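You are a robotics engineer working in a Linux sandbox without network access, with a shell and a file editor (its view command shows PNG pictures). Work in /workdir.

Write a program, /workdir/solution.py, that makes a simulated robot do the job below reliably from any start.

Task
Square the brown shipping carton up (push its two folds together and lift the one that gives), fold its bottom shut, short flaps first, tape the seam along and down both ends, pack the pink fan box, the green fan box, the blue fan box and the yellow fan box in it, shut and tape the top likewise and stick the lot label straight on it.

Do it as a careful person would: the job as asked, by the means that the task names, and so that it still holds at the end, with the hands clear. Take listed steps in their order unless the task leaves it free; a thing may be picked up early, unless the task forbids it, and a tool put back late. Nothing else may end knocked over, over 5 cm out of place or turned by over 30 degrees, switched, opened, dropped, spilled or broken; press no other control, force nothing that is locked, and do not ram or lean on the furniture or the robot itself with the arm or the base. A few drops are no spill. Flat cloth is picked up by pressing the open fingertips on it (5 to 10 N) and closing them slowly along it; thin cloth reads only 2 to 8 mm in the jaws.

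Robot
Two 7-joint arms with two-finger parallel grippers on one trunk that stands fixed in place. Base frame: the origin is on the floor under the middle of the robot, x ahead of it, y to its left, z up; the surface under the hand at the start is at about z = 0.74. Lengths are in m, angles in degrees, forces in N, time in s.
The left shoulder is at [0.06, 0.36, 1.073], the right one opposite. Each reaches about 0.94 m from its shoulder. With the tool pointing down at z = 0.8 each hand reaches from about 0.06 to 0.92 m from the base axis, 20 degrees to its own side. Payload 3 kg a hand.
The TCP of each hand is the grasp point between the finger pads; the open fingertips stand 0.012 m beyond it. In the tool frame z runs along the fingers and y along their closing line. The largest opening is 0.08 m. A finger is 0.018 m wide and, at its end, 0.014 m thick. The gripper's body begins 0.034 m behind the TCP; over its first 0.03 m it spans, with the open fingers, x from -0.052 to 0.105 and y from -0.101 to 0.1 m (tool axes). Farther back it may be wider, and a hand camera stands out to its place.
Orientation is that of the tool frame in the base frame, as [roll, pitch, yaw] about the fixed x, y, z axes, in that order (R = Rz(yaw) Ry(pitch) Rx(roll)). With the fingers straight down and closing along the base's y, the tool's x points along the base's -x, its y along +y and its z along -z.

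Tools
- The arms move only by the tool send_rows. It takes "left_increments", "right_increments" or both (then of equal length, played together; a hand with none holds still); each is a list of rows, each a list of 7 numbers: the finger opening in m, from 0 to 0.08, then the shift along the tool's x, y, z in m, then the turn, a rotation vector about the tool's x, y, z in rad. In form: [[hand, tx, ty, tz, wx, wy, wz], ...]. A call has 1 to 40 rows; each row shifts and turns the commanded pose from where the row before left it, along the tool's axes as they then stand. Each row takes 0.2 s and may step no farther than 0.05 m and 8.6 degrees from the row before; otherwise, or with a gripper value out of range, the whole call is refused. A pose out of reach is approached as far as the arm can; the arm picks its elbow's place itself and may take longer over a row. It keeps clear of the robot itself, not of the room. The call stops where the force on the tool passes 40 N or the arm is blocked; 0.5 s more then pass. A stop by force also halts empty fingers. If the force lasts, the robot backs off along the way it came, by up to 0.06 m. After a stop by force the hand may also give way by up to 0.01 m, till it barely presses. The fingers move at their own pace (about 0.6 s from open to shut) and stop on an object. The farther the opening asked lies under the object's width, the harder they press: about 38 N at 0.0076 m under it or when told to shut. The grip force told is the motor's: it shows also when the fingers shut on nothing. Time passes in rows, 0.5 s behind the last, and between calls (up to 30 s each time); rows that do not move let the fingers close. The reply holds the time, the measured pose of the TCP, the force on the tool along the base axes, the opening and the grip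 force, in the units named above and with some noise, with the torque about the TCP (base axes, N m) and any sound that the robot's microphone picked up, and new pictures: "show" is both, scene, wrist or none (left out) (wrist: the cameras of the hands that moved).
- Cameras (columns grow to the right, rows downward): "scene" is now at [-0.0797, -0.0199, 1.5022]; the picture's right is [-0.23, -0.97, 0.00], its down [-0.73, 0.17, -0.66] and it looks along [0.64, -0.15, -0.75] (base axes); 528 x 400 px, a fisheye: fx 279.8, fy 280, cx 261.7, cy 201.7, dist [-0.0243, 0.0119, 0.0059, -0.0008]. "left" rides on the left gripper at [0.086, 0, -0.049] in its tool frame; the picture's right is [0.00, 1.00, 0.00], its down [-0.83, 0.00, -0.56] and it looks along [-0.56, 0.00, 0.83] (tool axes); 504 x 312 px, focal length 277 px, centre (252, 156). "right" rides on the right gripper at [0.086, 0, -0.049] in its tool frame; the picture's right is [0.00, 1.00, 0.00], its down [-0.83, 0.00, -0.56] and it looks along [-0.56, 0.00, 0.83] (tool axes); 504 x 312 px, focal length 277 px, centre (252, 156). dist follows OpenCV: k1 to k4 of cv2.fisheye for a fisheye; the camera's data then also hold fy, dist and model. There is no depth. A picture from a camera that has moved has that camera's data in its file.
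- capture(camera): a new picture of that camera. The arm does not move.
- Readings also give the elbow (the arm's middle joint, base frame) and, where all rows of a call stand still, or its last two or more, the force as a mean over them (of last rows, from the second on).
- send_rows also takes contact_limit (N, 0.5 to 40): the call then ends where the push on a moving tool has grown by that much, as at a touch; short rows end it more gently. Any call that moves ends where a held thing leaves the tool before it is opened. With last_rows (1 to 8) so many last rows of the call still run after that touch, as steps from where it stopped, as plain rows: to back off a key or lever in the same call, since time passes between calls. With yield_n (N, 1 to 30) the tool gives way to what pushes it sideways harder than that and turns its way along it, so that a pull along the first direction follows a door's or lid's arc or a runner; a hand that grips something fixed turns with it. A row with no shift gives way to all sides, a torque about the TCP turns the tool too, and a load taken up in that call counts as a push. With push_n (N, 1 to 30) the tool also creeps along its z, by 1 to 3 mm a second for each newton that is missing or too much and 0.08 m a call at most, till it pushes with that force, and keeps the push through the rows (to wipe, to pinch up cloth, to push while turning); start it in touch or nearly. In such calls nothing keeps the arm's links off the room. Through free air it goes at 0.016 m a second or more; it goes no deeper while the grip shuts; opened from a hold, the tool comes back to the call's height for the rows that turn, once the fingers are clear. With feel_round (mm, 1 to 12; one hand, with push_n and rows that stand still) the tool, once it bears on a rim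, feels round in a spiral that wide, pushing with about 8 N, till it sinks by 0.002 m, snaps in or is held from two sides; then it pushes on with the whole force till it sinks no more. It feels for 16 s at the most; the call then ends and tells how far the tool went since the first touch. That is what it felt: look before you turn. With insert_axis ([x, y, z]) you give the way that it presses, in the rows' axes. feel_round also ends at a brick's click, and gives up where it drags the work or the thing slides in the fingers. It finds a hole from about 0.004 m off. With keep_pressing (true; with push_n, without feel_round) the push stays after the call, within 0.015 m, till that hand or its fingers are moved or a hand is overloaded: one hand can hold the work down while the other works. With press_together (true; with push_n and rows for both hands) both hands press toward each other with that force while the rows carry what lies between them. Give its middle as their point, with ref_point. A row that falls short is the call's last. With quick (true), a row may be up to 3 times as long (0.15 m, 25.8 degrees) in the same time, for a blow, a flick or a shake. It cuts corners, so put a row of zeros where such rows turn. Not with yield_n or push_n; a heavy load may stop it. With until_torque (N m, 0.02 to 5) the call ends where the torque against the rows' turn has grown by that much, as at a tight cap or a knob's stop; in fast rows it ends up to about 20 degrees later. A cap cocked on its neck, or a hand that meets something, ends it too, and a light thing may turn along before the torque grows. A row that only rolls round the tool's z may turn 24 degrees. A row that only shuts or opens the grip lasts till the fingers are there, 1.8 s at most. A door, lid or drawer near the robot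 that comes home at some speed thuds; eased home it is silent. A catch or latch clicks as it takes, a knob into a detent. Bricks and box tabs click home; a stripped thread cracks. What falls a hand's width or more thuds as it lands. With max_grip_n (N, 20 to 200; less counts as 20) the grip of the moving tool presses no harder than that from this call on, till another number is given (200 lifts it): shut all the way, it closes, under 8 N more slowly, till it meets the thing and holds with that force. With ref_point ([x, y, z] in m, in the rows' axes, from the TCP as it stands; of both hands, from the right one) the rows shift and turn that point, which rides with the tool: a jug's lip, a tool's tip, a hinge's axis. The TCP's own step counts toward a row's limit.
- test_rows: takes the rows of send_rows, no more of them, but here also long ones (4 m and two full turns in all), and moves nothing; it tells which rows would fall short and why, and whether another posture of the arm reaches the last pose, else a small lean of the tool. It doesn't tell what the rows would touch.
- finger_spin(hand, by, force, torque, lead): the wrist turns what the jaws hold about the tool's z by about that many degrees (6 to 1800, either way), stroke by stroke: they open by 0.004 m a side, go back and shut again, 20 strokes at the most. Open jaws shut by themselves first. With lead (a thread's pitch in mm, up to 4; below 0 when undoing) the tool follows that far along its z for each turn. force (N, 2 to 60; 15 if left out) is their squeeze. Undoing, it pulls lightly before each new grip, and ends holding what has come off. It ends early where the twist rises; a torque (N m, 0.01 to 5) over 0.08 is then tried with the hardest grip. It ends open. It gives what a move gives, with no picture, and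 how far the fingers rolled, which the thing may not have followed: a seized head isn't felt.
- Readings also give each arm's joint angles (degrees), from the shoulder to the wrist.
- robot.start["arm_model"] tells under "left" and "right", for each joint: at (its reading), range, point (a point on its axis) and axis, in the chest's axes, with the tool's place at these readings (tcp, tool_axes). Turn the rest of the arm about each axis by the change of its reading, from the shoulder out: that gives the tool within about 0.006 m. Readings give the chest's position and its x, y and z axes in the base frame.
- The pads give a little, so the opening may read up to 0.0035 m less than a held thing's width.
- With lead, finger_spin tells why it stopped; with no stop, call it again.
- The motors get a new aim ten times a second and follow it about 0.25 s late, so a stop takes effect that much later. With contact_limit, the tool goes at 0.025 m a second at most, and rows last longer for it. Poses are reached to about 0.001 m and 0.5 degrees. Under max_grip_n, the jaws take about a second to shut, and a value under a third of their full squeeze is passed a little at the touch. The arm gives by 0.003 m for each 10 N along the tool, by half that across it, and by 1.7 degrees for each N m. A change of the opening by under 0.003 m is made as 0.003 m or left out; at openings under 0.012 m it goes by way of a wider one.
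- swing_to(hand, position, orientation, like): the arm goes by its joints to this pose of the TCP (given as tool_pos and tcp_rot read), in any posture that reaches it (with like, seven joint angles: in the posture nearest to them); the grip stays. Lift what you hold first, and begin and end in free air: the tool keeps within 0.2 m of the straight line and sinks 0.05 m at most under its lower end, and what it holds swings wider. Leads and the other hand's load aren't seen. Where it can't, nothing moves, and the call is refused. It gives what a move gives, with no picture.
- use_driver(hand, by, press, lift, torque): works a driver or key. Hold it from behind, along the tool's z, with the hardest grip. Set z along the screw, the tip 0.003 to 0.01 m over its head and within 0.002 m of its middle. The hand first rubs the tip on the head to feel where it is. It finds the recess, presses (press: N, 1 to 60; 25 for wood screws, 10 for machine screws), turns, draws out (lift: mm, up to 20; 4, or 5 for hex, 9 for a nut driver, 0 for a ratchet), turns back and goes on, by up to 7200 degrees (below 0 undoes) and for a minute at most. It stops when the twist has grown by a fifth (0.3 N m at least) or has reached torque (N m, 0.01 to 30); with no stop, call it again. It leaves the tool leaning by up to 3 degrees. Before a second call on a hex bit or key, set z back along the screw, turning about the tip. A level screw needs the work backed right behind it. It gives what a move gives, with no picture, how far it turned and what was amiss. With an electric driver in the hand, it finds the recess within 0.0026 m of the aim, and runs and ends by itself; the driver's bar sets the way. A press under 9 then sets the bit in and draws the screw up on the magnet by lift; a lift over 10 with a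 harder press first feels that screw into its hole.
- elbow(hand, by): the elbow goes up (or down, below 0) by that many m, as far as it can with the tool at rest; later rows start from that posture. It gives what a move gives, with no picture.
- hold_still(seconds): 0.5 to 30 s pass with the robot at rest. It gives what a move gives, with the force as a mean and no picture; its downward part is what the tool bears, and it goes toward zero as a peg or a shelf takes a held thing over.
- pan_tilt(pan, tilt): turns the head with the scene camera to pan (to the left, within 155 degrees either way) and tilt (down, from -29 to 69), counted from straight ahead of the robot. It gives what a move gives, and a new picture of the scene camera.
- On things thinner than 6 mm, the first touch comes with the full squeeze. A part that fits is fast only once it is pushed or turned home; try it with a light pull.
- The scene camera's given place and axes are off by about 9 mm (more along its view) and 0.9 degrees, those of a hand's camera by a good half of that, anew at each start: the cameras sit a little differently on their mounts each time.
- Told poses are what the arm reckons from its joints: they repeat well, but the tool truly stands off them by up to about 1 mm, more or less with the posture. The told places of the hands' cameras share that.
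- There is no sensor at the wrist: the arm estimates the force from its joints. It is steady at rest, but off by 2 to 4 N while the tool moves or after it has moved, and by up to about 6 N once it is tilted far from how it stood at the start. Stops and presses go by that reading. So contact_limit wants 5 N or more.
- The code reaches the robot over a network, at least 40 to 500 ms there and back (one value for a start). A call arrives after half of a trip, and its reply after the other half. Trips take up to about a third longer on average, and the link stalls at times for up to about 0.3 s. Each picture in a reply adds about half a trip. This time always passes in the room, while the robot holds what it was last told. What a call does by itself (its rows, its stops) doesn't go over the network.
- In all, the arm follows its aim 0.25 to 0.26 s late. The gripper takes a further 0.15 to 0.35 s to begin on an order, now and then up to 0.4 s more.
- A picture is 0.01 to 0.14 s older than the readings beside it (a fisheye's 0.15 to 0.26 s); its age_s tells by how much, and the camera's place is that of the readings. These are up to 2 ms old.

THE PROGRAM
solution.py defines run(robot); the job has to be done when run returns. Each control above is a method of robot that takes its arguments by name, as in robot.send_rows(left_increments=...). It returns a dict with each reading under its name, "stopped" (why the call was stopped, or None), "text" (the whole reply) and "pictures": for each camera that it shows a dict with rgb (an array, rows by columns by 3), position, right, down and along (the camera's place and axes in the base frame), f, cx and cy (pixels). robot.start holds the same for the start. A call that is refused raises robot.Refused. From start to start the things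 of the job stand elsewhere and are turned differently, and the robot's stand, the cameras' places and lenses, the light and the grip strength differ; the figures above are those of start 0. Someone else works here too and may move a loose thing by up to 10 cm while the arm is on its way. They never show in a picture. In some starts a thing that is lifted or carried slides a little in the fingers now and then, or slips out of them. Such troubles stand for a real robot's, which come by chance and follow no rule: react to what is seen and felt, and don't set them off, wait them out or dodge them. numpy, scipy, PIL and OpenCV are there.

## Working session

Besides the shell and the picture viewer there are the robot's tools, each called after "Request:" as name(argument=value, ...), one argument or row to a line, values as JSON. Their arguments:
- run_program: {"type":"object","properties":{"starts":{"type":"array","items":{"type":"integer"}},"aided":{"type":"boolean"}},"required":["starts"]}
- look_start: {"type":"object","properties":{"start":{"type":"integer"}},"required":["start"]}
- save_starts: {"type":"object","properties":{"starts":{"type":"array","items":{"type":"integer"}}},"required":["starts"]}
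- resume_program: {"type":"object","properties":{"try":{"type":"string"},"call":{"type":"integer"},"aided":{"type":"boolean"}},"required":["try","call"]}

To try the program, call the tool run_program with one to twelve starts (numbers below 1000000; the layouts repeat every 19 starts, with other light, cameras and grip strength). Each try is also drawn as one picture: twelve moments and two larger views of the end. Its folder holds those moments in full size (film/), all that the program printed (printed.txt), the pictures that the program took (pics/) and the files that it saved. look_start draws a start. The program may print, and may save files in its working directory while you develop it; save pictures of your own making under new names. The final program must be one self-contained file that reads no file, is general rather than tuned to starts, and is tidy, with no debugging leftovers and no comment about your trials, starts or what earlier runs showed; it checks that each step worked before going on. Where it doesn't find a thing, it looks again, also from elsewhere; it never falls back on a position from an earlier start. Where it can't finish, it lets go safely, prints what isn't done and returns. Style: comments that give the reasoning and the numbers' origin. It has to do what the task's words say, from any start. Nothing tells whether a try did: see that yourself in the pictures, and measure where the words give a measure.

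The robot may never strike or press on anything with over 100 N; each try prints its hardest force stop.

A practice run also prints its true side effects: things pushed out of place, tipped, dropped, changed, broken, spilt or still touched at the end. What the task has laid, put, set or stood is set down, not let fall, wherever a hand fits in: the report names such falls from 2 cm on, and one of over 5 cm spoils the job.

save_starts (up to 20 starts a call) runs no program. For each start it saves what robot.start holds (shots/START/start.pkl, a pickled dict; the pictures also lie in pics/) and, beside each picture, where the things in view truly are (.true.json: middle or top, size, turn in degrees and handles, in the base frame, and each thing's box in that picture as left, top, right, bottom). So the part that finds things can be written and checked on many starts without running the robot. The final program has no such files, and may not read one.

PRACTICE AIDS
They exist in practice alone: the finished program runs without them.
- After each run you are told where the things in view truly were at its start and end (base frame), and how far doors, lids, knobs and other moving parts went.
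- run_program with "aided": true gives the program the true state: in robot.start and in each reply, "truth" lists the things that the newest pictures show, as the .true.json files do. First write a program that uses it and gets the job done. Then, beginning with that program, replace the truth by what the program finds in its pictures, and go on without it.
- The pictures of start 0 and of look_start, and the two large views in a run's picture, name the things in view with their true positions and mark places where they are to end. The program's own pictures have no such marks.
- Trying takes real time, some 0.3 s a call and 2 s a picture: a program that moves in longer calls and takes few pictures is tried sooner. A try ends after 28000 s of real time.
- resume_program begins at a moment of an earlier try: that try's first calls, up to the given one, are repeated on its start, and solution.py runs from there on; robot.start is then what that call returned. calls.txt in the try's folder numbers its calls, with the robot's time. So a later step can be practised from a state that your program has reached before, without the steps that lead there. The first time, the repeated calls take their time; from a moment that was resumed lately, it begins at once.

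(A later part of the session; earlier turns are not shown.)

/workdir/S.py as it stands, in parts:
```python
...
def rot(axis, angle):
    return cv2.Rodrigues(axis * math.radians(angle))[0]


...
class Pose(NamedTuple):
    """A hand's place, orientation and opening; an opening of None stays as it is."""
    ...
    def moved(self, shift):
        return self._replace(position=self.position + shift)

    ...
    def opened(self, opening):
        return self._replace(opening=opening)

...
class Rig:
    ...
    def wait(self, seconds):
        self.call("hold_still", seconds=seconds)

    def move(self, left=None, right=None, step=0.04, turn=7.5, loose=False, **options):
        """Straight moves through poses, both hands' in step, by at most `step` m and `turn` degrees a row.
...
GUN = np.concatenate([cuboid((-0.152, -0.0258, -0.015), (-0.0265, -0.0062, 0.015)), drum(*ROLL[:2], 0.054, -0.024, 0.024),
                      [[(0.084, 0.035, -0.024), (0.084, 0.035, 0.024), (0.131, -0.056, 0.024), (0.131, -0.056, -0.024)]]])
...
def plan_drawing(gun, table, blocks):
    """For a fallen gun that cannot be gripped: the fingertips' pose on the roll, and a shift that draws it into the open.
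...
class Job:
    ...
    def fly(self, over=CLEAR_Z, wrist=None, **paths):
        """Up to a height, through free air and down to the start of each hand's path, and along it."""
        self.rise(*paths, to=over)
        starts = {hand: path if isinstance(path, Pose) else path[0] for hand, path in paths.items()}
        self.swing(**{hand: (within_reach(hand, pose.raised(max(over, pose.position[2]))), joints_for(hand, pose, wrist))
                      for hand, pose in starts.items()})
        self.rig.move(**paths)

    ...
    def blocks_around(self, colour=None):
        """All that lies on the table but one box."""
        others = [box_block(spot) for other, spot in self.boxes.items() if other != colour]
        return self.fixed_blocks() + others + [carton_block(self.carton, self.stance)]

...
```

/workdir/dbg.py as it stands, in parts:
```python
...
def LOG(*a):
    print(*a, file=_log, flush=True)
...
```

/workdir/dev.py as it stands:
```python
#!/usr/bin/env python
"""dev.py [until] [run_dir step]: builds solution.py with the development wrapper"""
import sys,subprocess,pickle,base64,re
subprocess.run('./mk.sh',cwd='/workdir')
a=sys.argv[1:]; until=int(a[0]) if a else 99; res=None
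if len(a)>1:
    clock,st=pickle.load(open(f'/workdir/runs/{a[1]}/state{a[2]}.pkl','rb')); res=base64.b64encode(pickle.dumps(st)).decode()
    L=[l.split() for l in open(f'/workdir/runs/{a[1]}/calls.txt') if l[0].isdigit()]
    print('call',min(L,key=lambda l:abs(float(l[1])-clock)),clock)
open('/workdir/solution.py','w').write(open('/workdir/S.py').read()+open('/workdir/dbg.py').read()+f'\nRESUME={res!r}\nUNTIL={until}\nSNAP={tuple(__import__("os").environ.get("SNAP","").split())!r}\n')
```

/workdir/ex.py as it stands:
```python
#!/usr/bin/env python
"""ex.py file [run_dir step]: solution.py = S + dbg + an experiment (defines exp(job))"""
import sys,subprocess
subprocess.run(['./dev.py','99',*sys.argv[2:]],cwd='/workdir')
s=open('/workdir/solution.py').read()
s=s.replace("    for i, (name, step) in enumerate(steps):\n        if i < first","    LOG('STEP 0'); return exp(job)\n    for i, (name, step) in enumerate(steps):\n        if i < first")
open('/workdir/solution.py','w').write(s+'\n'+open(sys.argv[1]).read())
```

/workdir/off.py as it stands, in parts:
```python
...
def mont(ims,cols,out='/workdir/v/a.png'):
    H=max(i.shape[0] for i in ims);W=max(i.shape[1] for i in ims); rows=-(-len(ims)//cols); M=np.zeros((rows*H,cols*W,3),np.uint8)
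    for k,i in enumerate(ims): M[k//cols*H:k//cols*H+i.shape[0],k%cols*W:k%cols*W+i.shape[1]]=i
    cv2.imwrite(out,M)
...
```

```bash
cd /workdir && cat > gl.sh <<'E'
#!/bin/bash
for r in runs/$1*; do echo == $r
grep "DROP\|FALLEN\|DRAW\|RIGHT\|BACK\|LETGO\|STOP\|TROUBLE\|REFUSED\|ODD\|thud\|^T \|SHORT" $r/log.txt | grep -v "draw_gun.*as much as was asked" | sed 's/; the commanded.*//; s/(the readings.*//; s/<*run_path>\.//; s/ J\[[^]]*\]//g; s/\[.p[0-9]*_scene.\] //' | cut -c1-${2:-200}
done
E
chmod +x gl.sh; ./gl.sh 111
```

```text
== runs/111_start25
DROP 1
LETGO Trouble: dropped on purpose []
FALLEN [ 0.609 -0.416  0.794] handle [ 0.522 -0.388  0.777] z [0.31 0.95 0.  ] | true [0.608, -0.415, 0.789] [[0.519, -0.388, 0.772]] -17.0 90
DRAW [ 0.644 -0.428  0.863] [ 0.  0. -1.] [-0.   -0.08  0.  ]
FALLEN [ 0.595 -0.503  0.769] handle [ 0.506 -0.477  0.769] z [0. 0. 1.] | true [0.595, -0.502, 0.769] [[0.504, -0.475, 0.769]] -27.0 0
RIGHT [ 0.476 -0.461  0.769] [ 0.  0. -1.] [-0.89  0.45  0.  ]
BACK False [ 0.7425 -0.5619 19.8142] [ 0.7379 -0.5617 19.9639]
DROP 0.5
LETGO Trouble: dropped on purpose []
FALLEN [ 0.708 -0.416  0.792] handle [ 0.634 -0.363  0.775] z [0.57 0.82 0.04] | true [0.707, -0.417, 0.789] [[0.632, -0.361, 0.772]] -36.0 90
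DRAW [ 0.739 -0.438  0.861] [ 0. -0. -1.] [-0.08 -0.08  0.  ]
FALLEN [ 0.667 -0.456  0.769] handle [ 0.605 -0.387  0.768] z [-0.01  0.01  1.  ] | true [0.669, -0.457, 0.769] [[0.605, -0.386, 0.769]] -58.0 0
DRAW [ 0.695 -0.482  0.807] [ 0.  0. -1.] [-0.04 -0.07  0.  ]
FALLEN [ 0.635 -0.522  0.769] handle [ 0.574 -0.451  0.769] z [0. 0. 1.] | true [0.637, -0.523, 0.769] [[0.576, -0.45, 0.769]] -61.0 0
RIGHT [ 0.557 -0.422  0.769] [ 0.  0. -1.] [-0.5   0.87  0.  ]
BACK False [ 0.742  -0.5616 19.9045] [ 0.7379 -0.5617 19.9639]
DROP 1.4
  989.8 send_ run>exp:2460 R [ 0.651 -0.501  1.142] F[-1  0  0] o0.060 thud G0 
LETGO Trouble: dropped on purpose []
FALLEN [ 0.636 -0.348  0.767] handle [ 0.554 -0.304  0.761] z [ 0.01 -0.1  -1.  ] | true [0.639, -0.349, 0.767] [[0.553, -0.308, 0.761]] -15.0 176
DRAW [ 0.664 -0.375  0.806] [ 0.25  0.43 -0.87] [-0.   -0.16  0.  ]
FALLEN [ 0.638 -0.348  0.769] handle [ 0.555 -0.308  0.773] z [-0.02  0.05 -1.  ] | true [0.639, -0.35, 0.769] [[0.553, -0.31, 0.769]] -15.0 180
DRAW [ 0.668 -0.373  0.804] [ 0.25  0.43 -0.87] [-0.03 -0.12  0.  ]
FALLEN [ 0.635 -0.347  0.769] handle [ 0.552 -0.305  0.768] z [-0.01 -0.04 -1.  ] | true [0.638, -0.348, 0.767] [[0.553, -0.306, 0.761]] -16.0 176
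DRAW [ 0.664 -0.373  0.805] [ 0.25  0.43 -0.87] [-0.03 -0.12  0.  ]
FALLEN [ 0.636 -0.347  0.768] handle [ 0.554 -0.302  0.765] z [-0.02 -0.09 -1.  ] | true [0.638, -0.347, 0.767] [[0.554, -0.304, 0.761]] -17.0 176
DRAW [ 0.664 -0.373  0.805] [ 0.25  0.43 -0.87] [-0.   -0.16  0.  ]
FALLEN [ 0.64  -0.348  0.769] handle [ 0.558 -0.304  0.765] z [ 0.04 -0.01 -1.  ] | true [0.639, -0.349, 0.769] [[0.554, -0.307, 0.769]] -16.0 180
DRAW [ 0.668 -0.375  0.807] [ 0.25  0.43 -0.87] [-0.04 -0.15  0.  ]
FALLEN [ 0.634 -0.348  0.77 ] handle [ 0.552 -0.304  0.772] z [-0.09 -0.11 -0.99] | true [0.638, -0.347, 0.767] [[0.554, -0.303, 0.761]] -17.0 176
DRAW [ 0.662 -0.375  0.806] [ 0.25  0.43 -0.87] [-0.   -0.16  0.  ]
FALLEN [ 0.636 -0.349  0.769] handle [ 0.556 -0.303  0.769] z [-0.05 -0.07 -1.  ] | true [0.639, -0.349, 0.769] [[0.555, -0.305, 0.769]] -17.0 180
DRAW [ 0.664 -0.377  0.805] [ 0.25  0.43 -0.87] [-0.   -0.16  0.  ]
FALLEN [ 0.636 -0.349  0.767] handle [ 0.556 -0.303  0.769] z [-0.06 -0.07 -1.  ] | true [0.639, -0.349, 0.769] [[0.555, -0.305, 0.769]] -17.0 180
DRAW [ 0.664 -0.377  0.804] [ 0.25  0.43 -0.87] [-0.   -0.16  0.  ]
LETGO Trouble: the tape gun could not be brought back ['rec:2466', 'recover_gun:2028']
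FALLEN [ 0.636 -0.348  0.767] handle [ 0.554 -0.304  0.761] z [ 0.01 -0.1  -1.  ] | true [0.637, -0.348, 0.767] [[0.552, -0.306, 0.761]] -16.0 176
DRAW [ 0.664 -0.375  0.806] [ 0.25  0.43 -0.87] [-0.   -0.16  0.  ]
FALLEN [ 0.636 -0.348  0.767] handle [ 0.554 -0.304  0.771] z [-0.09 -0.06 -0.99] | true [0.639, -0.349, 0.769] [[0.554, -0.305, 0.769]] -17.0 180
DRAW [ 0.664 -0.375  0.802] [ 0.25  0.43 -0.87] [-0.   -0.16  0.  ]
FALLEN [ 0.636 -0.347  0.767] handle [ 0.554 -0.302  0.762] z [ 0.03 -0.05 -1.  ] | true [0.637, -0.348, 0.767] [[0.552, -0.305, 0.761]] -16.0 176
DRAW [ 0.664 -0.373  0.805] [ 0.25  0.43 -0.87] [-0.   -0.16  0.  ]
FALLEN [ 0.638 -0.348  0.767] handle [ 0.556 -0.304  0.772] z [-0.08 -0.02 -1.  ] | true [0.638, -0.349, 0.769] [[0.554, -0.305, 0.769]] -17.0 180
DRAW [ 0.666 -0.375  0.802] [ 0.25  0.43 -0.87] [-0.   -0.16  0.  ]
FALLEN [ 0.638 -0.348  0.768] handle [ 0.556 -0.304  0.77 ] z [-0.04 -0.03 -1.  ] | true [0.638, -0.349, 0.769] [[0.554, -0.306, 0.769]] -16.0 180
DRAW [ 0.666 -0.375  0.804] [ 0.25  0.43 -0.87] [-0.   -0.16  0.  ]
FALLEN [ 0.638 -0.348  0.769] handle [ 0.556 -0.304  0.769] z [-0. -0. -1.] | true [0.638, -0.349, 0.769] [[0.553, -0.306, 0.769]] -16.0 180
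DRAW [ 0.666 -0.375  0.805] [ 0.25  0.43 -0.87] [-0.   -0.16  0.  ]
FALLEN [ 0.637 -0.349  0.769] handle [ 0.554 -0.307  0.774] z [-0.05  0.02 -1.  ] | true [0.638, -0.349, 0.769] [[0.553, -0.306, 0.769]] -16.0 180
DRAW [ 0.666 -0.375  0.804] [ 0.25  0.43 -0.87] [-0.03 -0.12  0.  ]
FALLEN [ 0.638 -0.347  0.766] handle [ 0.556 -0.302  0.765] z [-0.   -0.04 -1.  ] | true [0.637, -0.347, 0.767] [[0.553, -0.303, 0.761]] -17.0 176
DRAW [ 0.666 -0.373  0.804] [ 0.25  0.43 -0.87] [-0.   -0.16  0.  ]
LETGO Trouble: the tape gun could not be brought back ['rec:2466', 'recover_gun:2028']
FALLEN [ 0.635 -0.348  0.768] handle [ 0.554 -0.301  0.763] z [ 0.01 -0.1  -1.  ] | true [0.637, -0.347, 0.767] [[0.553, -0.303, 0.761]] -17.0 176
DRAW [ 0.662 -0.375  0.807] [ 0.25  0.43 -0.87] [-0.   -0.16  0.  ]
FALLEN [ 0.636 -0.348  0.767] handle [ 0.556 -0.301  0.761] z [ 0.01 -0.1  -1.  ] | true [0.637, -0.347, 0.767] [[0.553, -0.303, 0.761]] -17.0 176
DRAW [ 0.664 -0.375  0.806] [ 0.25  0.43 -0.87] [-0.   -0.16  0.  ]
FALLEN [ 0.635 -0.348  0.767] handle [ 0.554 -0.301  0.761] z [ 0.01 -0.1  -1.  ] | true [0.636, -0.347, 0.767] [[0.552, -0.304, 0.761]] -17.0 176
DRAW [ 0.662 -0.375  0.806] [ 0.25  0.43 -0.87] [-0.   -0.16  0.  ]
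FALLEN [ 0.635 -0.348  0.767] handle [ 0.554 -0.301  0.761] z [ 0.01 -0.1  -1.  ] | true [0.636, -0.347, 0.767] [[0.552, -0.304, 0.761]] -17.0 176
DRAW [ 0.662 -0.375  0.806] [ 0.25  0.43 -0.87] [-0.   -0.16  0.  ]
FALLEN [ 0.635 -0.346  0.765] handle [ 0.554 -0.299  0.759] z [ 0.01 -0.1  -1.  ] | true [0.636, -0.347, 0.767] [[0.552, -0.303, 0.761]] -17.0 176
DRAW [ 0.662 -0.373  0.804] [ 0.25  0.43 -0.87] [-0.   -0.16  0.  ]
FALLEN [ 0.635 -0.346  0.765] handle [ 0.554 -0.299  0.759] z [ 0.01 -0.1  -1.  ] | true [0.636, -0.347, 0.767] [[0.552, -0.303, 0.761]] -17.0 176
DRAW [ 0.662 -0.373  0.804] [ 0.25  0.43 -0.87] [-0.   -0.16  0.  ]
FALLEN [ 0.636 -0.347  0.765] handle [ 0.554 -0.302  0.76 ] z [ 0.03 -0.05 -1.  ] | true [0.636, -0.347, 0.767] [[0.551, -0.304, 0.761]] -17.0 176
DRAW [ 0.664 -0.373  0.804] [ 0.25  0.43 -0.87] [-0.   -0.16  0.  ]
FALLEN [ 0.634 -0.349  0.771] handle [ 0.554 -0.303  0.772] z [-0.04 -0.03 -1.  ] | true [0.637, -0.348, 0.769] [[0.553, -0.304, 0.769]] -17.0 180
DRAW [ 0.662 -0.377  0.807] [ 0.25  0.43 -0.87] [-0.   -0.16  0.  ]
LETGO Trouble: the tape gun could not be brought back ['rec:2466', 'recover_gun:2028']
FALLEN [ 0.636 -0.347  0.765] handle [ 0.554 -0.302  0.76 ] z [ 0.03 -0.05 -1.  ] | true [0.635, -0.347, 0.767] [[0.551, -0.304, 0.761]] -17.0 176
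DRAW [ 0.664 -0.373  0.804] [ 0.25  0.43 -0.87] [-0.   -0.16  0.  ]
FALLEN [ 0.634 -0.347  0.766] handle [ 0.552 -0.302  0.763] z [-0.02 -0.09 -1.  ] | true [0.635, -0.347, 0.767] [[0.55, -0.304, 0.761]] -16.0 176
DRAW [ 0.662 -0.373  0.804] [ 0.25  0.43 -0.87] [-0.   -0.16  0.  ]
FALLEN [ 0.632 -0.347  0.768] handle [ 0.55  -0.302  0.765] z [-0.02 -0.09 -1.  ] | true [0.635, -0.347, 0.767] [[0.55, -0.305, 0.761]] -16.0 176
DRAW [ 0.66  -0.373  0.805] [ 0.25  0.43 -0.87] [-0.   -0.16  0.  ]
FALLEN [ 0.632 -0.347  0.768] handle [ 0.55  -0.302  0.765] z [-0.02 -0.09 -1.  ] | true [0.635, -0.347, 0.767] [[0.55, -0.304, 0.761]] -16.0 176
DRAW [ 0.66  -0.373  0.805] [ 0.25  0.43 -0.87] [-0.   -0.16  0.  ]
FALLEN [ 0.633 -0.345  0.767] handle [ 0.551 -0.303  0.763] z [ 0.04 -0.01 -1.  ] | true [0.635, -0.347, 0.767] [[0.55, -0.304, 0.761]] -16.0 176
DRAW [ 0.662 -0.371  0.805] [ 0.25  0.43 -0.87] [-0.03 -0.12  0.  ]
FALLEN [ 0.632 -0.347  0.768] handle [ 0.55  -0.302  0.765] z [-0.02 -0.09 -1.  ] | true [0.635, -0.346, 0.767] [[0.55, -0.303, 0.761]] -17.0 176
DRAW [ 0.66  -0.373  0.805] [ 0.25  0.43 -0.87] [-0.   -0.16  0.  ]
FALLEN [ 0.632 -0.347  0.768] handle [ 0.55  -0.302  0.765] z [-0.02 -0.09 -1.  ] | true [0.634, -0.346, 0.767] [[0.55, -0.303, 0.761]] -17.0 176
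DRAW [ 0.66  -0.373  0.805] [ 0.25  0.43 -0.87] [-0.   -0.16  0.  ]
FALLEN [ 0.634 -0.347  0.768] handle [ 0.552 -0.302  0.771] z [-0.03  0.01 -1.  ] | true [0.636, -0.347, 0.769] [[0.551, -0.303, 0.769]] -17.0 180
DRAW [ 0.662 -0.373  0.804] [ 0.25  0.43 -0.87] [-0.   -0.16  0.  ]
LETGO Trouble: the tape gun could not be brought back ['rec:2466', 'recover_gun:2028']
TROUBLE the tape gun could not be brought back
```

```bash
cd /workdir; grep "draw_gun" runs/111_start25/log.txt | grep -v "fly\|swing" | sed 's/; the commanded.*//; s/(the readings.*//; s/send_ recover_gun>//' | cut -c1-190 | head -22
```

```text
  482.5 draw_gun:2002 R [ 0.645 -0.428  0.859] F[ 0 -2 -1] o0.000 J[-15  25   8 119  -6  37  -3]   STOP stopped in row 14 (right hand): the force on the tool changed by as much as was asked
  490.3 draw_gun:2004 R [ 0.644 -0.509  0.875] F[ 0 -2 -1] o0.000 J[-21  25   7 116  -4  40 -12]   
  732.9 draw_gun:2002 R [ 0.739 -0.438  0.859] F[-2 -2  0] o0.000 J[-5 38 -2 95  2 46 33]   STOP stopped in row 12 (right hand): the force on the tool changed by as much as was asked
  741.5 draw_gun:2004 R [ 0.657 -0.518  0.854] F[2 0 0] o0.000 J[-12  29  -3 112   2  39  24]   
  743.9 draw_gun:2004 R [ 0.653 -0.522  0.875] F[ 1  0 -2] o0.000 J[-12  26  -4 113   2  41  23]   
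  822.0 draw_gun:2002 R [ 0.695 -0.482  0.806] F[-1 -2  1] o0.035 J[ -7  38  -4 104   4  37 -14]   STOP stopped in row 12 (right hand): the force on the tool changed by as much as was asked
  829.8 draw_gun:2004 R [ 0.654 -0.552  0.822] F[ 0 -2 -1] o0.035 J[-13  34  -5 110   4  36 -21]   
  1079.9 draw_gun:2002 R [ 0.665 -0.375  0.813] F[-1 -4  2] o0.036 J[  35   42  -44  116   84   52 -125]   STOP stopped in row 7 (right hand): the force on the tool changed by as much as was
  1088.5 draw_gun:2004 R [ 0.666 -0.486  0.81 ] F[-2  0  0] o0.035 J[  23   46  -45  110   80   60 -130]   
  1093.7 draw_gun:2004 R [ 0.666 -0.534  0.83 ] F[-2 -1  0] o0.035 J[  19   46  -47  106   77   64 -130]   
  1169.9 draw_gun:2002 R [ 0.666 -0.373  0.812] F[-2 -2  0] o0.035 J[  35   42  -43  115   84   52 -124]   STOP stopped in row 6 (right hand): the force on the tool changed by as much as was
  1178.5 draw_gun:2004 R [ 0.639 -0.483  0.808] F[-1 -1  1] o0.035 J[  25   43  -46  115   81   58 -132]   
  1180.9 draw_gun:2004 R [ 0.637 -0.488  0.827] F[-1 -2 -1] o0.035 J[  25   41  -47  116   78   58 -131]   
  1258.9 draw_gun:2002 R [ 0.664 -0.372  0.814] F[-3 -1  1] o0.035 J[  37   42  -45  116   84   52 -124]   STOP stopped in row 6 (right hand): the force on the tool changed by as much as was
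  1267.5 draw_gun:2004 R [ 0.636 -0.481  0.808] F[ 0 -3 -1] o0.035 J[  26   43  -47  116   81   59 -133]   
  1269.9 draw_gun:2004 R [ 0.634 -0.488  0.828] F[-1 -2 -1] o0.035 J[  28   42  -50  117   79   60 -132]   
  1348.7 draw_gun:2002 R [ 0.665 -0.375  0.813] F[-1 -2  2] o0.035 J[  36   42  -45  116   84   52 -125]   STOP stopped in row 7 (right hand): the force on the tool changed by as much as was
  1357.2 draw_gun:2004 R [ 0.665 -0.486  0.81 ] F[-2 -2 -1] o0.035 J[  24   46  -46  110   81   60 -130]   
  1362.5 draw_gun:2004 R [ 0.665 -0.533  0.831] F[-2 -2 -1] o0.035 J[  20   47  -48  107   77   64 -130]   
  1441.3 draw_gun:2002 R [ 0.667 -0.375  0.813] F[-1 -2  0] o0.035 J[  35   42  -44  115   84   52 -124]   STOP stopped in row 8 (right hand): the force on the tool changed by as much as was
  1449.9 draw_gun:2004 R [ 0.64  -0.484  0.807] F[-2  0 -1] o0.035 J[  25   44  -46  115   80   58 -132]   
  1455.9 draw_gun:2004 R [ 0.627 -0.532  0.826] F[-2 -2 -1] o0.035 J[  22   43  -48  114   77   62 -134]   
```

```bash
cd /workdir && grep -n "FALLEN\|DRAW" runs/111_start25/log.txt | sed -n '9,10p' | cut -c1-60; awk '$2>1060 && $2<1082' runs/111_start25/calls.txt | tr '\n' ';'; cat > x73.py <<'E'
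def G(job, tag):
    c = job.rig.robot.capture(camera='right'); t = {x['name']: x for x in c.get('truth') or []}.get('red tape gun', {})
    cv2.imwrite(f"q{tag}.png", c['pictures']['right']['rgb'][:, :, ::-1]); LOG('   GUN', tag, t.get('centre'), t.get('yaw'), t.get('tilt'))
def exp(job):
    rig = job.rig; job.gun_out = True
    gun = Pose(np.array([0.639, -0.349, 0.767]), rot(Z, -15) @ rot(Y, -4) @ rot(X, 180))
    pose, shift = plan_drawing(gun, job.table, job.blocks_around())
    pose = pose.opened(0)
    job.fly(right=[pose.moved(Z * 0.1), pose.moved(Z * 0.02)])
    with contextlib.suppress(Touched): rig.move(right=pose.moved(Z * -0.012), step=0.002, contact_limit=6)
    G(job, 'a')
    for i in range(5):
        rig.move(right=rig.aim['right'].moved(Z * -0.002), step=0.002); rig.wait(0.5)
    G(job, 'b')
    for i in range(8):
        rig.move(right=rig.aim['right'].moved(Y * -0.006), step=0.002); G(job, 'c%d' % i)
E
./ex.py x73.py 106_start25 5 >/dev/null
```

```text
357:FALLEN ['p098_scene'] [ 0.636 -0.348  0.767] handle [ 0.
358:DRAW [ 0.664 -0.375  0.806] [ 0.25  0.43 -0.87] [-0.   -
582 1062.3 s swing_to;583 1063.1 s send_rows;584 1063.2 s capture;585 1064.7 s swing_to;586 1065.5 s send_rows;587 1072.1 s swing_to;588 1077.9 s send_rows;589 1079.9 s send_rows;
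```

Request:
resume_program(
  try="111_start25",
  call=586,
  aided=true,
)

```text
start 25: the program ran to its end; ended at 1098 s after 31 calls; force stops 0; side effects: pk gun is still touched; picture: runs/112_start25/film.png
truly, at the start (base frame, m): pink fan box middle [0.647, 0.043, 0.759], turned 21.0 degrees; brown shipping carton inside top [0.636, -0.197, 0.828], turned -61.0 degrees; green fan box middle [0.615, 0.167, 0.759], turned 146.0 degrees; blue fan box middle [0.621, 0.346, 0.759], turned 123.0 degrees; yellow fan box middle [0.858, 0.215, 0.759], turned -4.0 degrees; lot label middle [0.799, 0.08, 0.815], turned -115.0 degrees; brown shipping carton left bottom flap middle [0.579, -0.188, 0.749], turned to 0.0 degrees (shut 90.0, open 0.0); brown shipping carton left wall middle [0.657, -0.144, 0.749], turned to 2.0 degrees (shut 90.0, open 0.0); brown shipping carton front bottom flap middle [0.593, -0.221, 0.742], turned to 0.0 degrees (shut 90.0, open 0.0); brown shipping carton left top flap middle [0.736, -0.1, 0.749], turned to 0.0 degrees (shut 90.0, open 0.0); brown shipping carton front top flap middle [0.756, -0.129, 0.742], turned to 0.0 degrees (shut 90.0, open 0.0); brown shipping carton back bottom flap middle [0.676, -0.369, 0.752], turned to 0.0 degrees (shut 90.0, open 0.0); brown shipping carton back wall middle [0.758, -0.323, 0.752], turned to 178.0 degrees (shut 90.0, open 0.0); brown shipping carton back top flap middle [0.839, -0.277, 0.752], turned to 0.0 degrees (shut 90.0, open 0.0); label feeder middle [0.823, 0.069, 0.777], turned -115.0 degrees
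truly, at the end (base frame, m): brown shipping carton middle [0.501, -0.149, 0.876], turned -102.0 degrees; pink fan box middle [0.813, 0.321, 0.759], turned 0.0 degrees; brown shipping carton inside top [0.586, -0.166, 0.921], turned -102.0 degrees; green fan box middle [0.615, 0.167, 0.759], turned 146.0 degrees; blue fan box middle [0.621, 0.346, 0.759], turned 123.0 degrees; yellow fan box middle [0.858, 0.215, 0.759], turned -4.0 degrees; lot label middle [0.799, 0.08, 0.815], turned -115.0 degrees; red tape gun middle [0.641, -0.383, 0.771], turned -17.0 degrees; brown shipping carton right top flap middle [0.561, -0.288, 0.787], turned to 1.4 degrees (shut 90.0, open 0.0); brown shipping carton right wall middle [0.561, -0.289, 0.876], turned to 87.8 degrees (shut 90.0, open 0.0); brown shipping carton right bottom flap middle [0.571, -0.247, 0.923], turned to 89.9 degrees (shut 90.0, open 0.0); brown shipping carton back top flap middle [0.669, -0.19, 0.783], turned to 1.2 degrees (shut 90.0, open 0.0); brown shipping carton back wall middle [0.67, -0.19, 0.876], turned to 92.2 degrees (shut 90.0, open 0.0); brown shipping carton back bottom flap middle [0.64, -0.184, 0.957], turned to 46.2 degrees (shut 90.0, open 0.0); brown shipping carton front top flap middle [0.502, -0.149, 0.783], turned to 0.4 degrees (shut 90.0, open 0.0); brown shipping carton front bottom flap middle [0.532, -0.155, 0.957], turned to 46.4 degrees (shut 90.0, open 0.0)
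truly, parts that move: brown shipping carton left bottom flap turns from 90 (shut) to 0 (open) degrees: 0 at the start, 0 to 94.5 on the way, 94.4 at the end; brown shipping carton left wall turns from 90 (shut) to 0 (open) degrees: 2 at the start, 2 to 88.3 on the way, 87.8 at the end; brown shipping carton front bottom flap turns from 90 (shut) to 0 (open) degrees: 0 at the start, 0 to 46.5 on the way, 46.4 at the end; brown shipping carton left top flap turns from 90 (shut) to 0 (open) degrees: 0 at the start, 0 to 0 on the way, 0 at the end; brown shipping carton front top flap turns from 90 (shut) to 0 (open) degrees: 0 at the start, 0 to 0.4 on the way, 0.4 at the end; brown shipping carton back bottom flap turns from 90 (shut) to 0 (open) degrees: 0 at the start, 0 to 46.4 on the way, 46.2 at the end; brown shipping carton back wall turns from 90 (shut) to 0 (open) degrees: 178 at the start, 91.7 to 178 on the way, 92.2 at the end; brown shipping carton back top flap turns from 90 (shut) to 0 (open) degrees: 0 at the start, 0 to 1.2 on the way, 1.2 at the end
```

```bash
cd /workdir && r=$(ls -d runs/112*); sed 's/; the commanded.*//; s/(the readings.*//; s/ J\[[^]]*\]//g; s/L \[[^]]*\] F\[[^]]*\] o[0-9.]*//' $r/log.txt | cut -c1-130 | grep -v "send_ run>exp:.*XX" | tail -32; python - <<E
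from off import *
mont([cv2.imread('$r/q%s.png'%t) for t in ('a','b','c3','c7')],2)
E
```

```text
DRAW [ 0.668 -0.374  0.806] [ 0.25  0.43 -0.87] [-0.04 -0.15  0.  ]
  1069.2 swing exp>fly:1504 R [ 0.668 -0.374  1.1  ] F[-2 -4  0] o0.080   
  1075.0 send_ exp>fly:1506 R [ 0.668 -0.374  0.826] F[-2 -2  1] o0.000   
  1077.6 send_ run>exp:2457 R [ 0.668 -0.376  0.814] F[-2 -3  2] o0.000   STOP stopped in row 10 (right hand): the force on the to
   GUN a [0.639, -0.349, 0.768] -15.0 177
  1078.5 send_ run>exp:2460 R [ 0.668 -0.376  0.814] F[-1 -4  5] o0.000   
  1079.6 hold_ run>exp:2460  R [ 0.668 -0.376  0.814] F[-1 -4  5] o0.000   
  1080.4 send_ run>exp:2460 R [ 0.669 -0.376  0.813] F[ 0 -5  7] o0.000   
  1081.5 hold_ run>exp:2460  R [ 0.669 -0.376  0.813] F[ 0 -5  7] o0.000   
  1082.3 send_ run>exp:2460 R [ 0.669 -0.377  0.813] F[ 1 -5 10] o0.000   
  1083.4 hold_ run>exp:2460  R [ 0.669 -0.377  0.813] F[ 1 -5 10] o0.000   
  1084.2 send_ run>exp:2460 R [ 0.669 -0.378  0.813] F[ 1 -6 14] o0.000   
  1085.3 hold_ run>exp:2460  R [ 0.669 -0.378  0.813] F[ 1 -6 14] o0.000   
  1086.1 send_ run>exp:2460 R [ 0.67  -0.378  0.813] F[ 0 -6 18] o0.000   
  1087.1 hold_ run>exp:2460  R [ 0.67  -0.378  0.813] F[ 1 -6 18] o0.000   
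   GUN b [0.64, -0.35, 0.769] -15.0 179
  1088.5 send_ run>exp:2463 R [ 0.669 -0.38   0.812] F[-3  2 20] o0.000   
   GUN c0 [0.639, -0.351, 0.769] -15.0 177
  1089.8 send_ run>exp:2463 R [ 0.668 -0.384  0.812] F[-4  5 20] o0.000   
   GUN c1 [0.639, -0.353, 0.771] -15.0 174
  1091.1 send_ run>exp:2463 R [ 0.669 -0.384  0.812] F[-3 14 20] o0.000   
   GUN c2 [0.639, -0.353, 0.771] -15.0 174
  1092.5 send_ run>exp:2463 R [ 0.669 -0.399  0.812] F[-5  1 20] o0.000   
   GUN c3 [0.64, -0.368, 0.77] -16.0 174
  1093.8 send_ run>exp:2463 R [ 0.67  -0.4    0.812] F[-3 10 20] o0.000   
   GUN c4 [0.64, -0.368, 0.771] -16.0 174
  1095.2 send_ run>exp:2463 R [ 0.67  -0.4    0.812] F[-4 17 21] o0.000   
   GUN c5 [0.64, -0.368, 0.771] -16.0 174
  1096.6 send_ run>exp:2463 R [ 0.668 -0.416  0.812] F[-2  2 17] o0.000   
   GUN c6 [0.64, -0.383, 0.77] -17.0 174
  1097.9 send_ run>exp:2463 R [ 0.669 -0.417  0.812] F[-2  9 18] o0.000   
   GUN c7 [0.641, -0.383, 0.771] -17.0 174
```

```bash
cd /workdir && wc -l src/*.py && grep -n "    def " src/g_job.py
```

```text
   197 src/a_base.py
   222 src/b_vision.py
   158 src/c_rig.py
   237 src/d_things.py
   300 src/e_poses.py
   307 src/f_plan.py
   904 src/g_job.py
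  2325 total
48:    def __init__(self, robot):
60:    def swing(self, **goals):
67:    def glide(self, step=0.04, **poses):
74:    def rise(self, *hands, to=CLEAR_Z):
79:    def fly(self, over=CLEAR_Z, wrist=None, **paths):
87:    def carry(self, hand, pose, over=CLEAR_Z):
100:    def park(self, *hands):
105:    def let_go(self):
123:    def outlooks(self, views=VIEWS):
133:    def locate(self, what, finder, pictures=()):
144:    def locate_box(self, colour, pictures=()):
150:    def refit(self, thing, *cameras, steps=(0.02, 0.02, 10), variants=((),)):
159:    def still_there(self, thing, *cameras):
164:    def survey(self):
182:    def carton_shape(self):
187:    def measure(self):
207:    def confirm(self):
216:    def fixed_blocks(self):
220:    def blocks_around(self, colour=None):
225:    def pick_box(self, colour, choose):
249:    def carry_box(self, pose):
257:    def set_box_down(self, spot, grip):
267:    def return_box(self, spot, grip):
273:    def slide_box(self, colour):
279:    def move_box(self, colour, taken):
283:        def choose(spot):
296:    def locate_boxes(self):
301:    def clear_away(self, *uses):
312:    def drag(self, goal, top, offset=(0, 0)):
314:        def hands(*shares, z=top):
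326:    def make_room(self):
347:    def square_up(self):
360:    def raise_fold(self, bend):
367:        def folds(*keys):
389:    def at_ends(self, point, roll, tilt, *keys):
393:    def clasp(self, point, roll, tilt):
404:    def unclasp(self, point, tilt):
410:    def turn(self, turn):
431:    def fetch(self):
444:    def fold_short_flaps(self):
446:        def keys(*pairs):
463:    def long_flap_path(self, side, *keys):
466:    def fly_over_long_flaps(self, angles):
473:    def release_long_flaps(self):
484:    def fold_long_flaps(self):
491:    def fold_short_top_flaps(self):
497:        def corners(*keys):
520:    def fold_long_top_flaps(self):
532:    def sight_gun(self):
547:    def take_gun(self, way):
562:    def pick_gun(self):
576:    def draw_gun(self, gun):
585:    def recover_gun(self):
609:    def measure_hold(self):
622:    def return_gun(self):
639:    def withdraw_gun(self):
649:    def follow_carton(self, *cameras):
659:    def hold_carton(self, along):
671:    def release_carton(self, height=0.02):
677:    def start_strip(self, turn, held_at):
695:    def tape_from_left(self):
706:    def tape_from_right(self):
716:    def tape(self):
743:    def packed(self):
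751:    def pack(self, colour):
769:    def lay_in(self, colour, grip, side, along, pushed_to):
772:        def at(z, along, roll=0, opening=0.0, across=0.027):
805:    def sight_label(self):
812:    def peel_label(self):
840:    def lay_label(self):
856:    def stick_label(self):
872:    def attempt(self, step):
885:    def steps(self):
```

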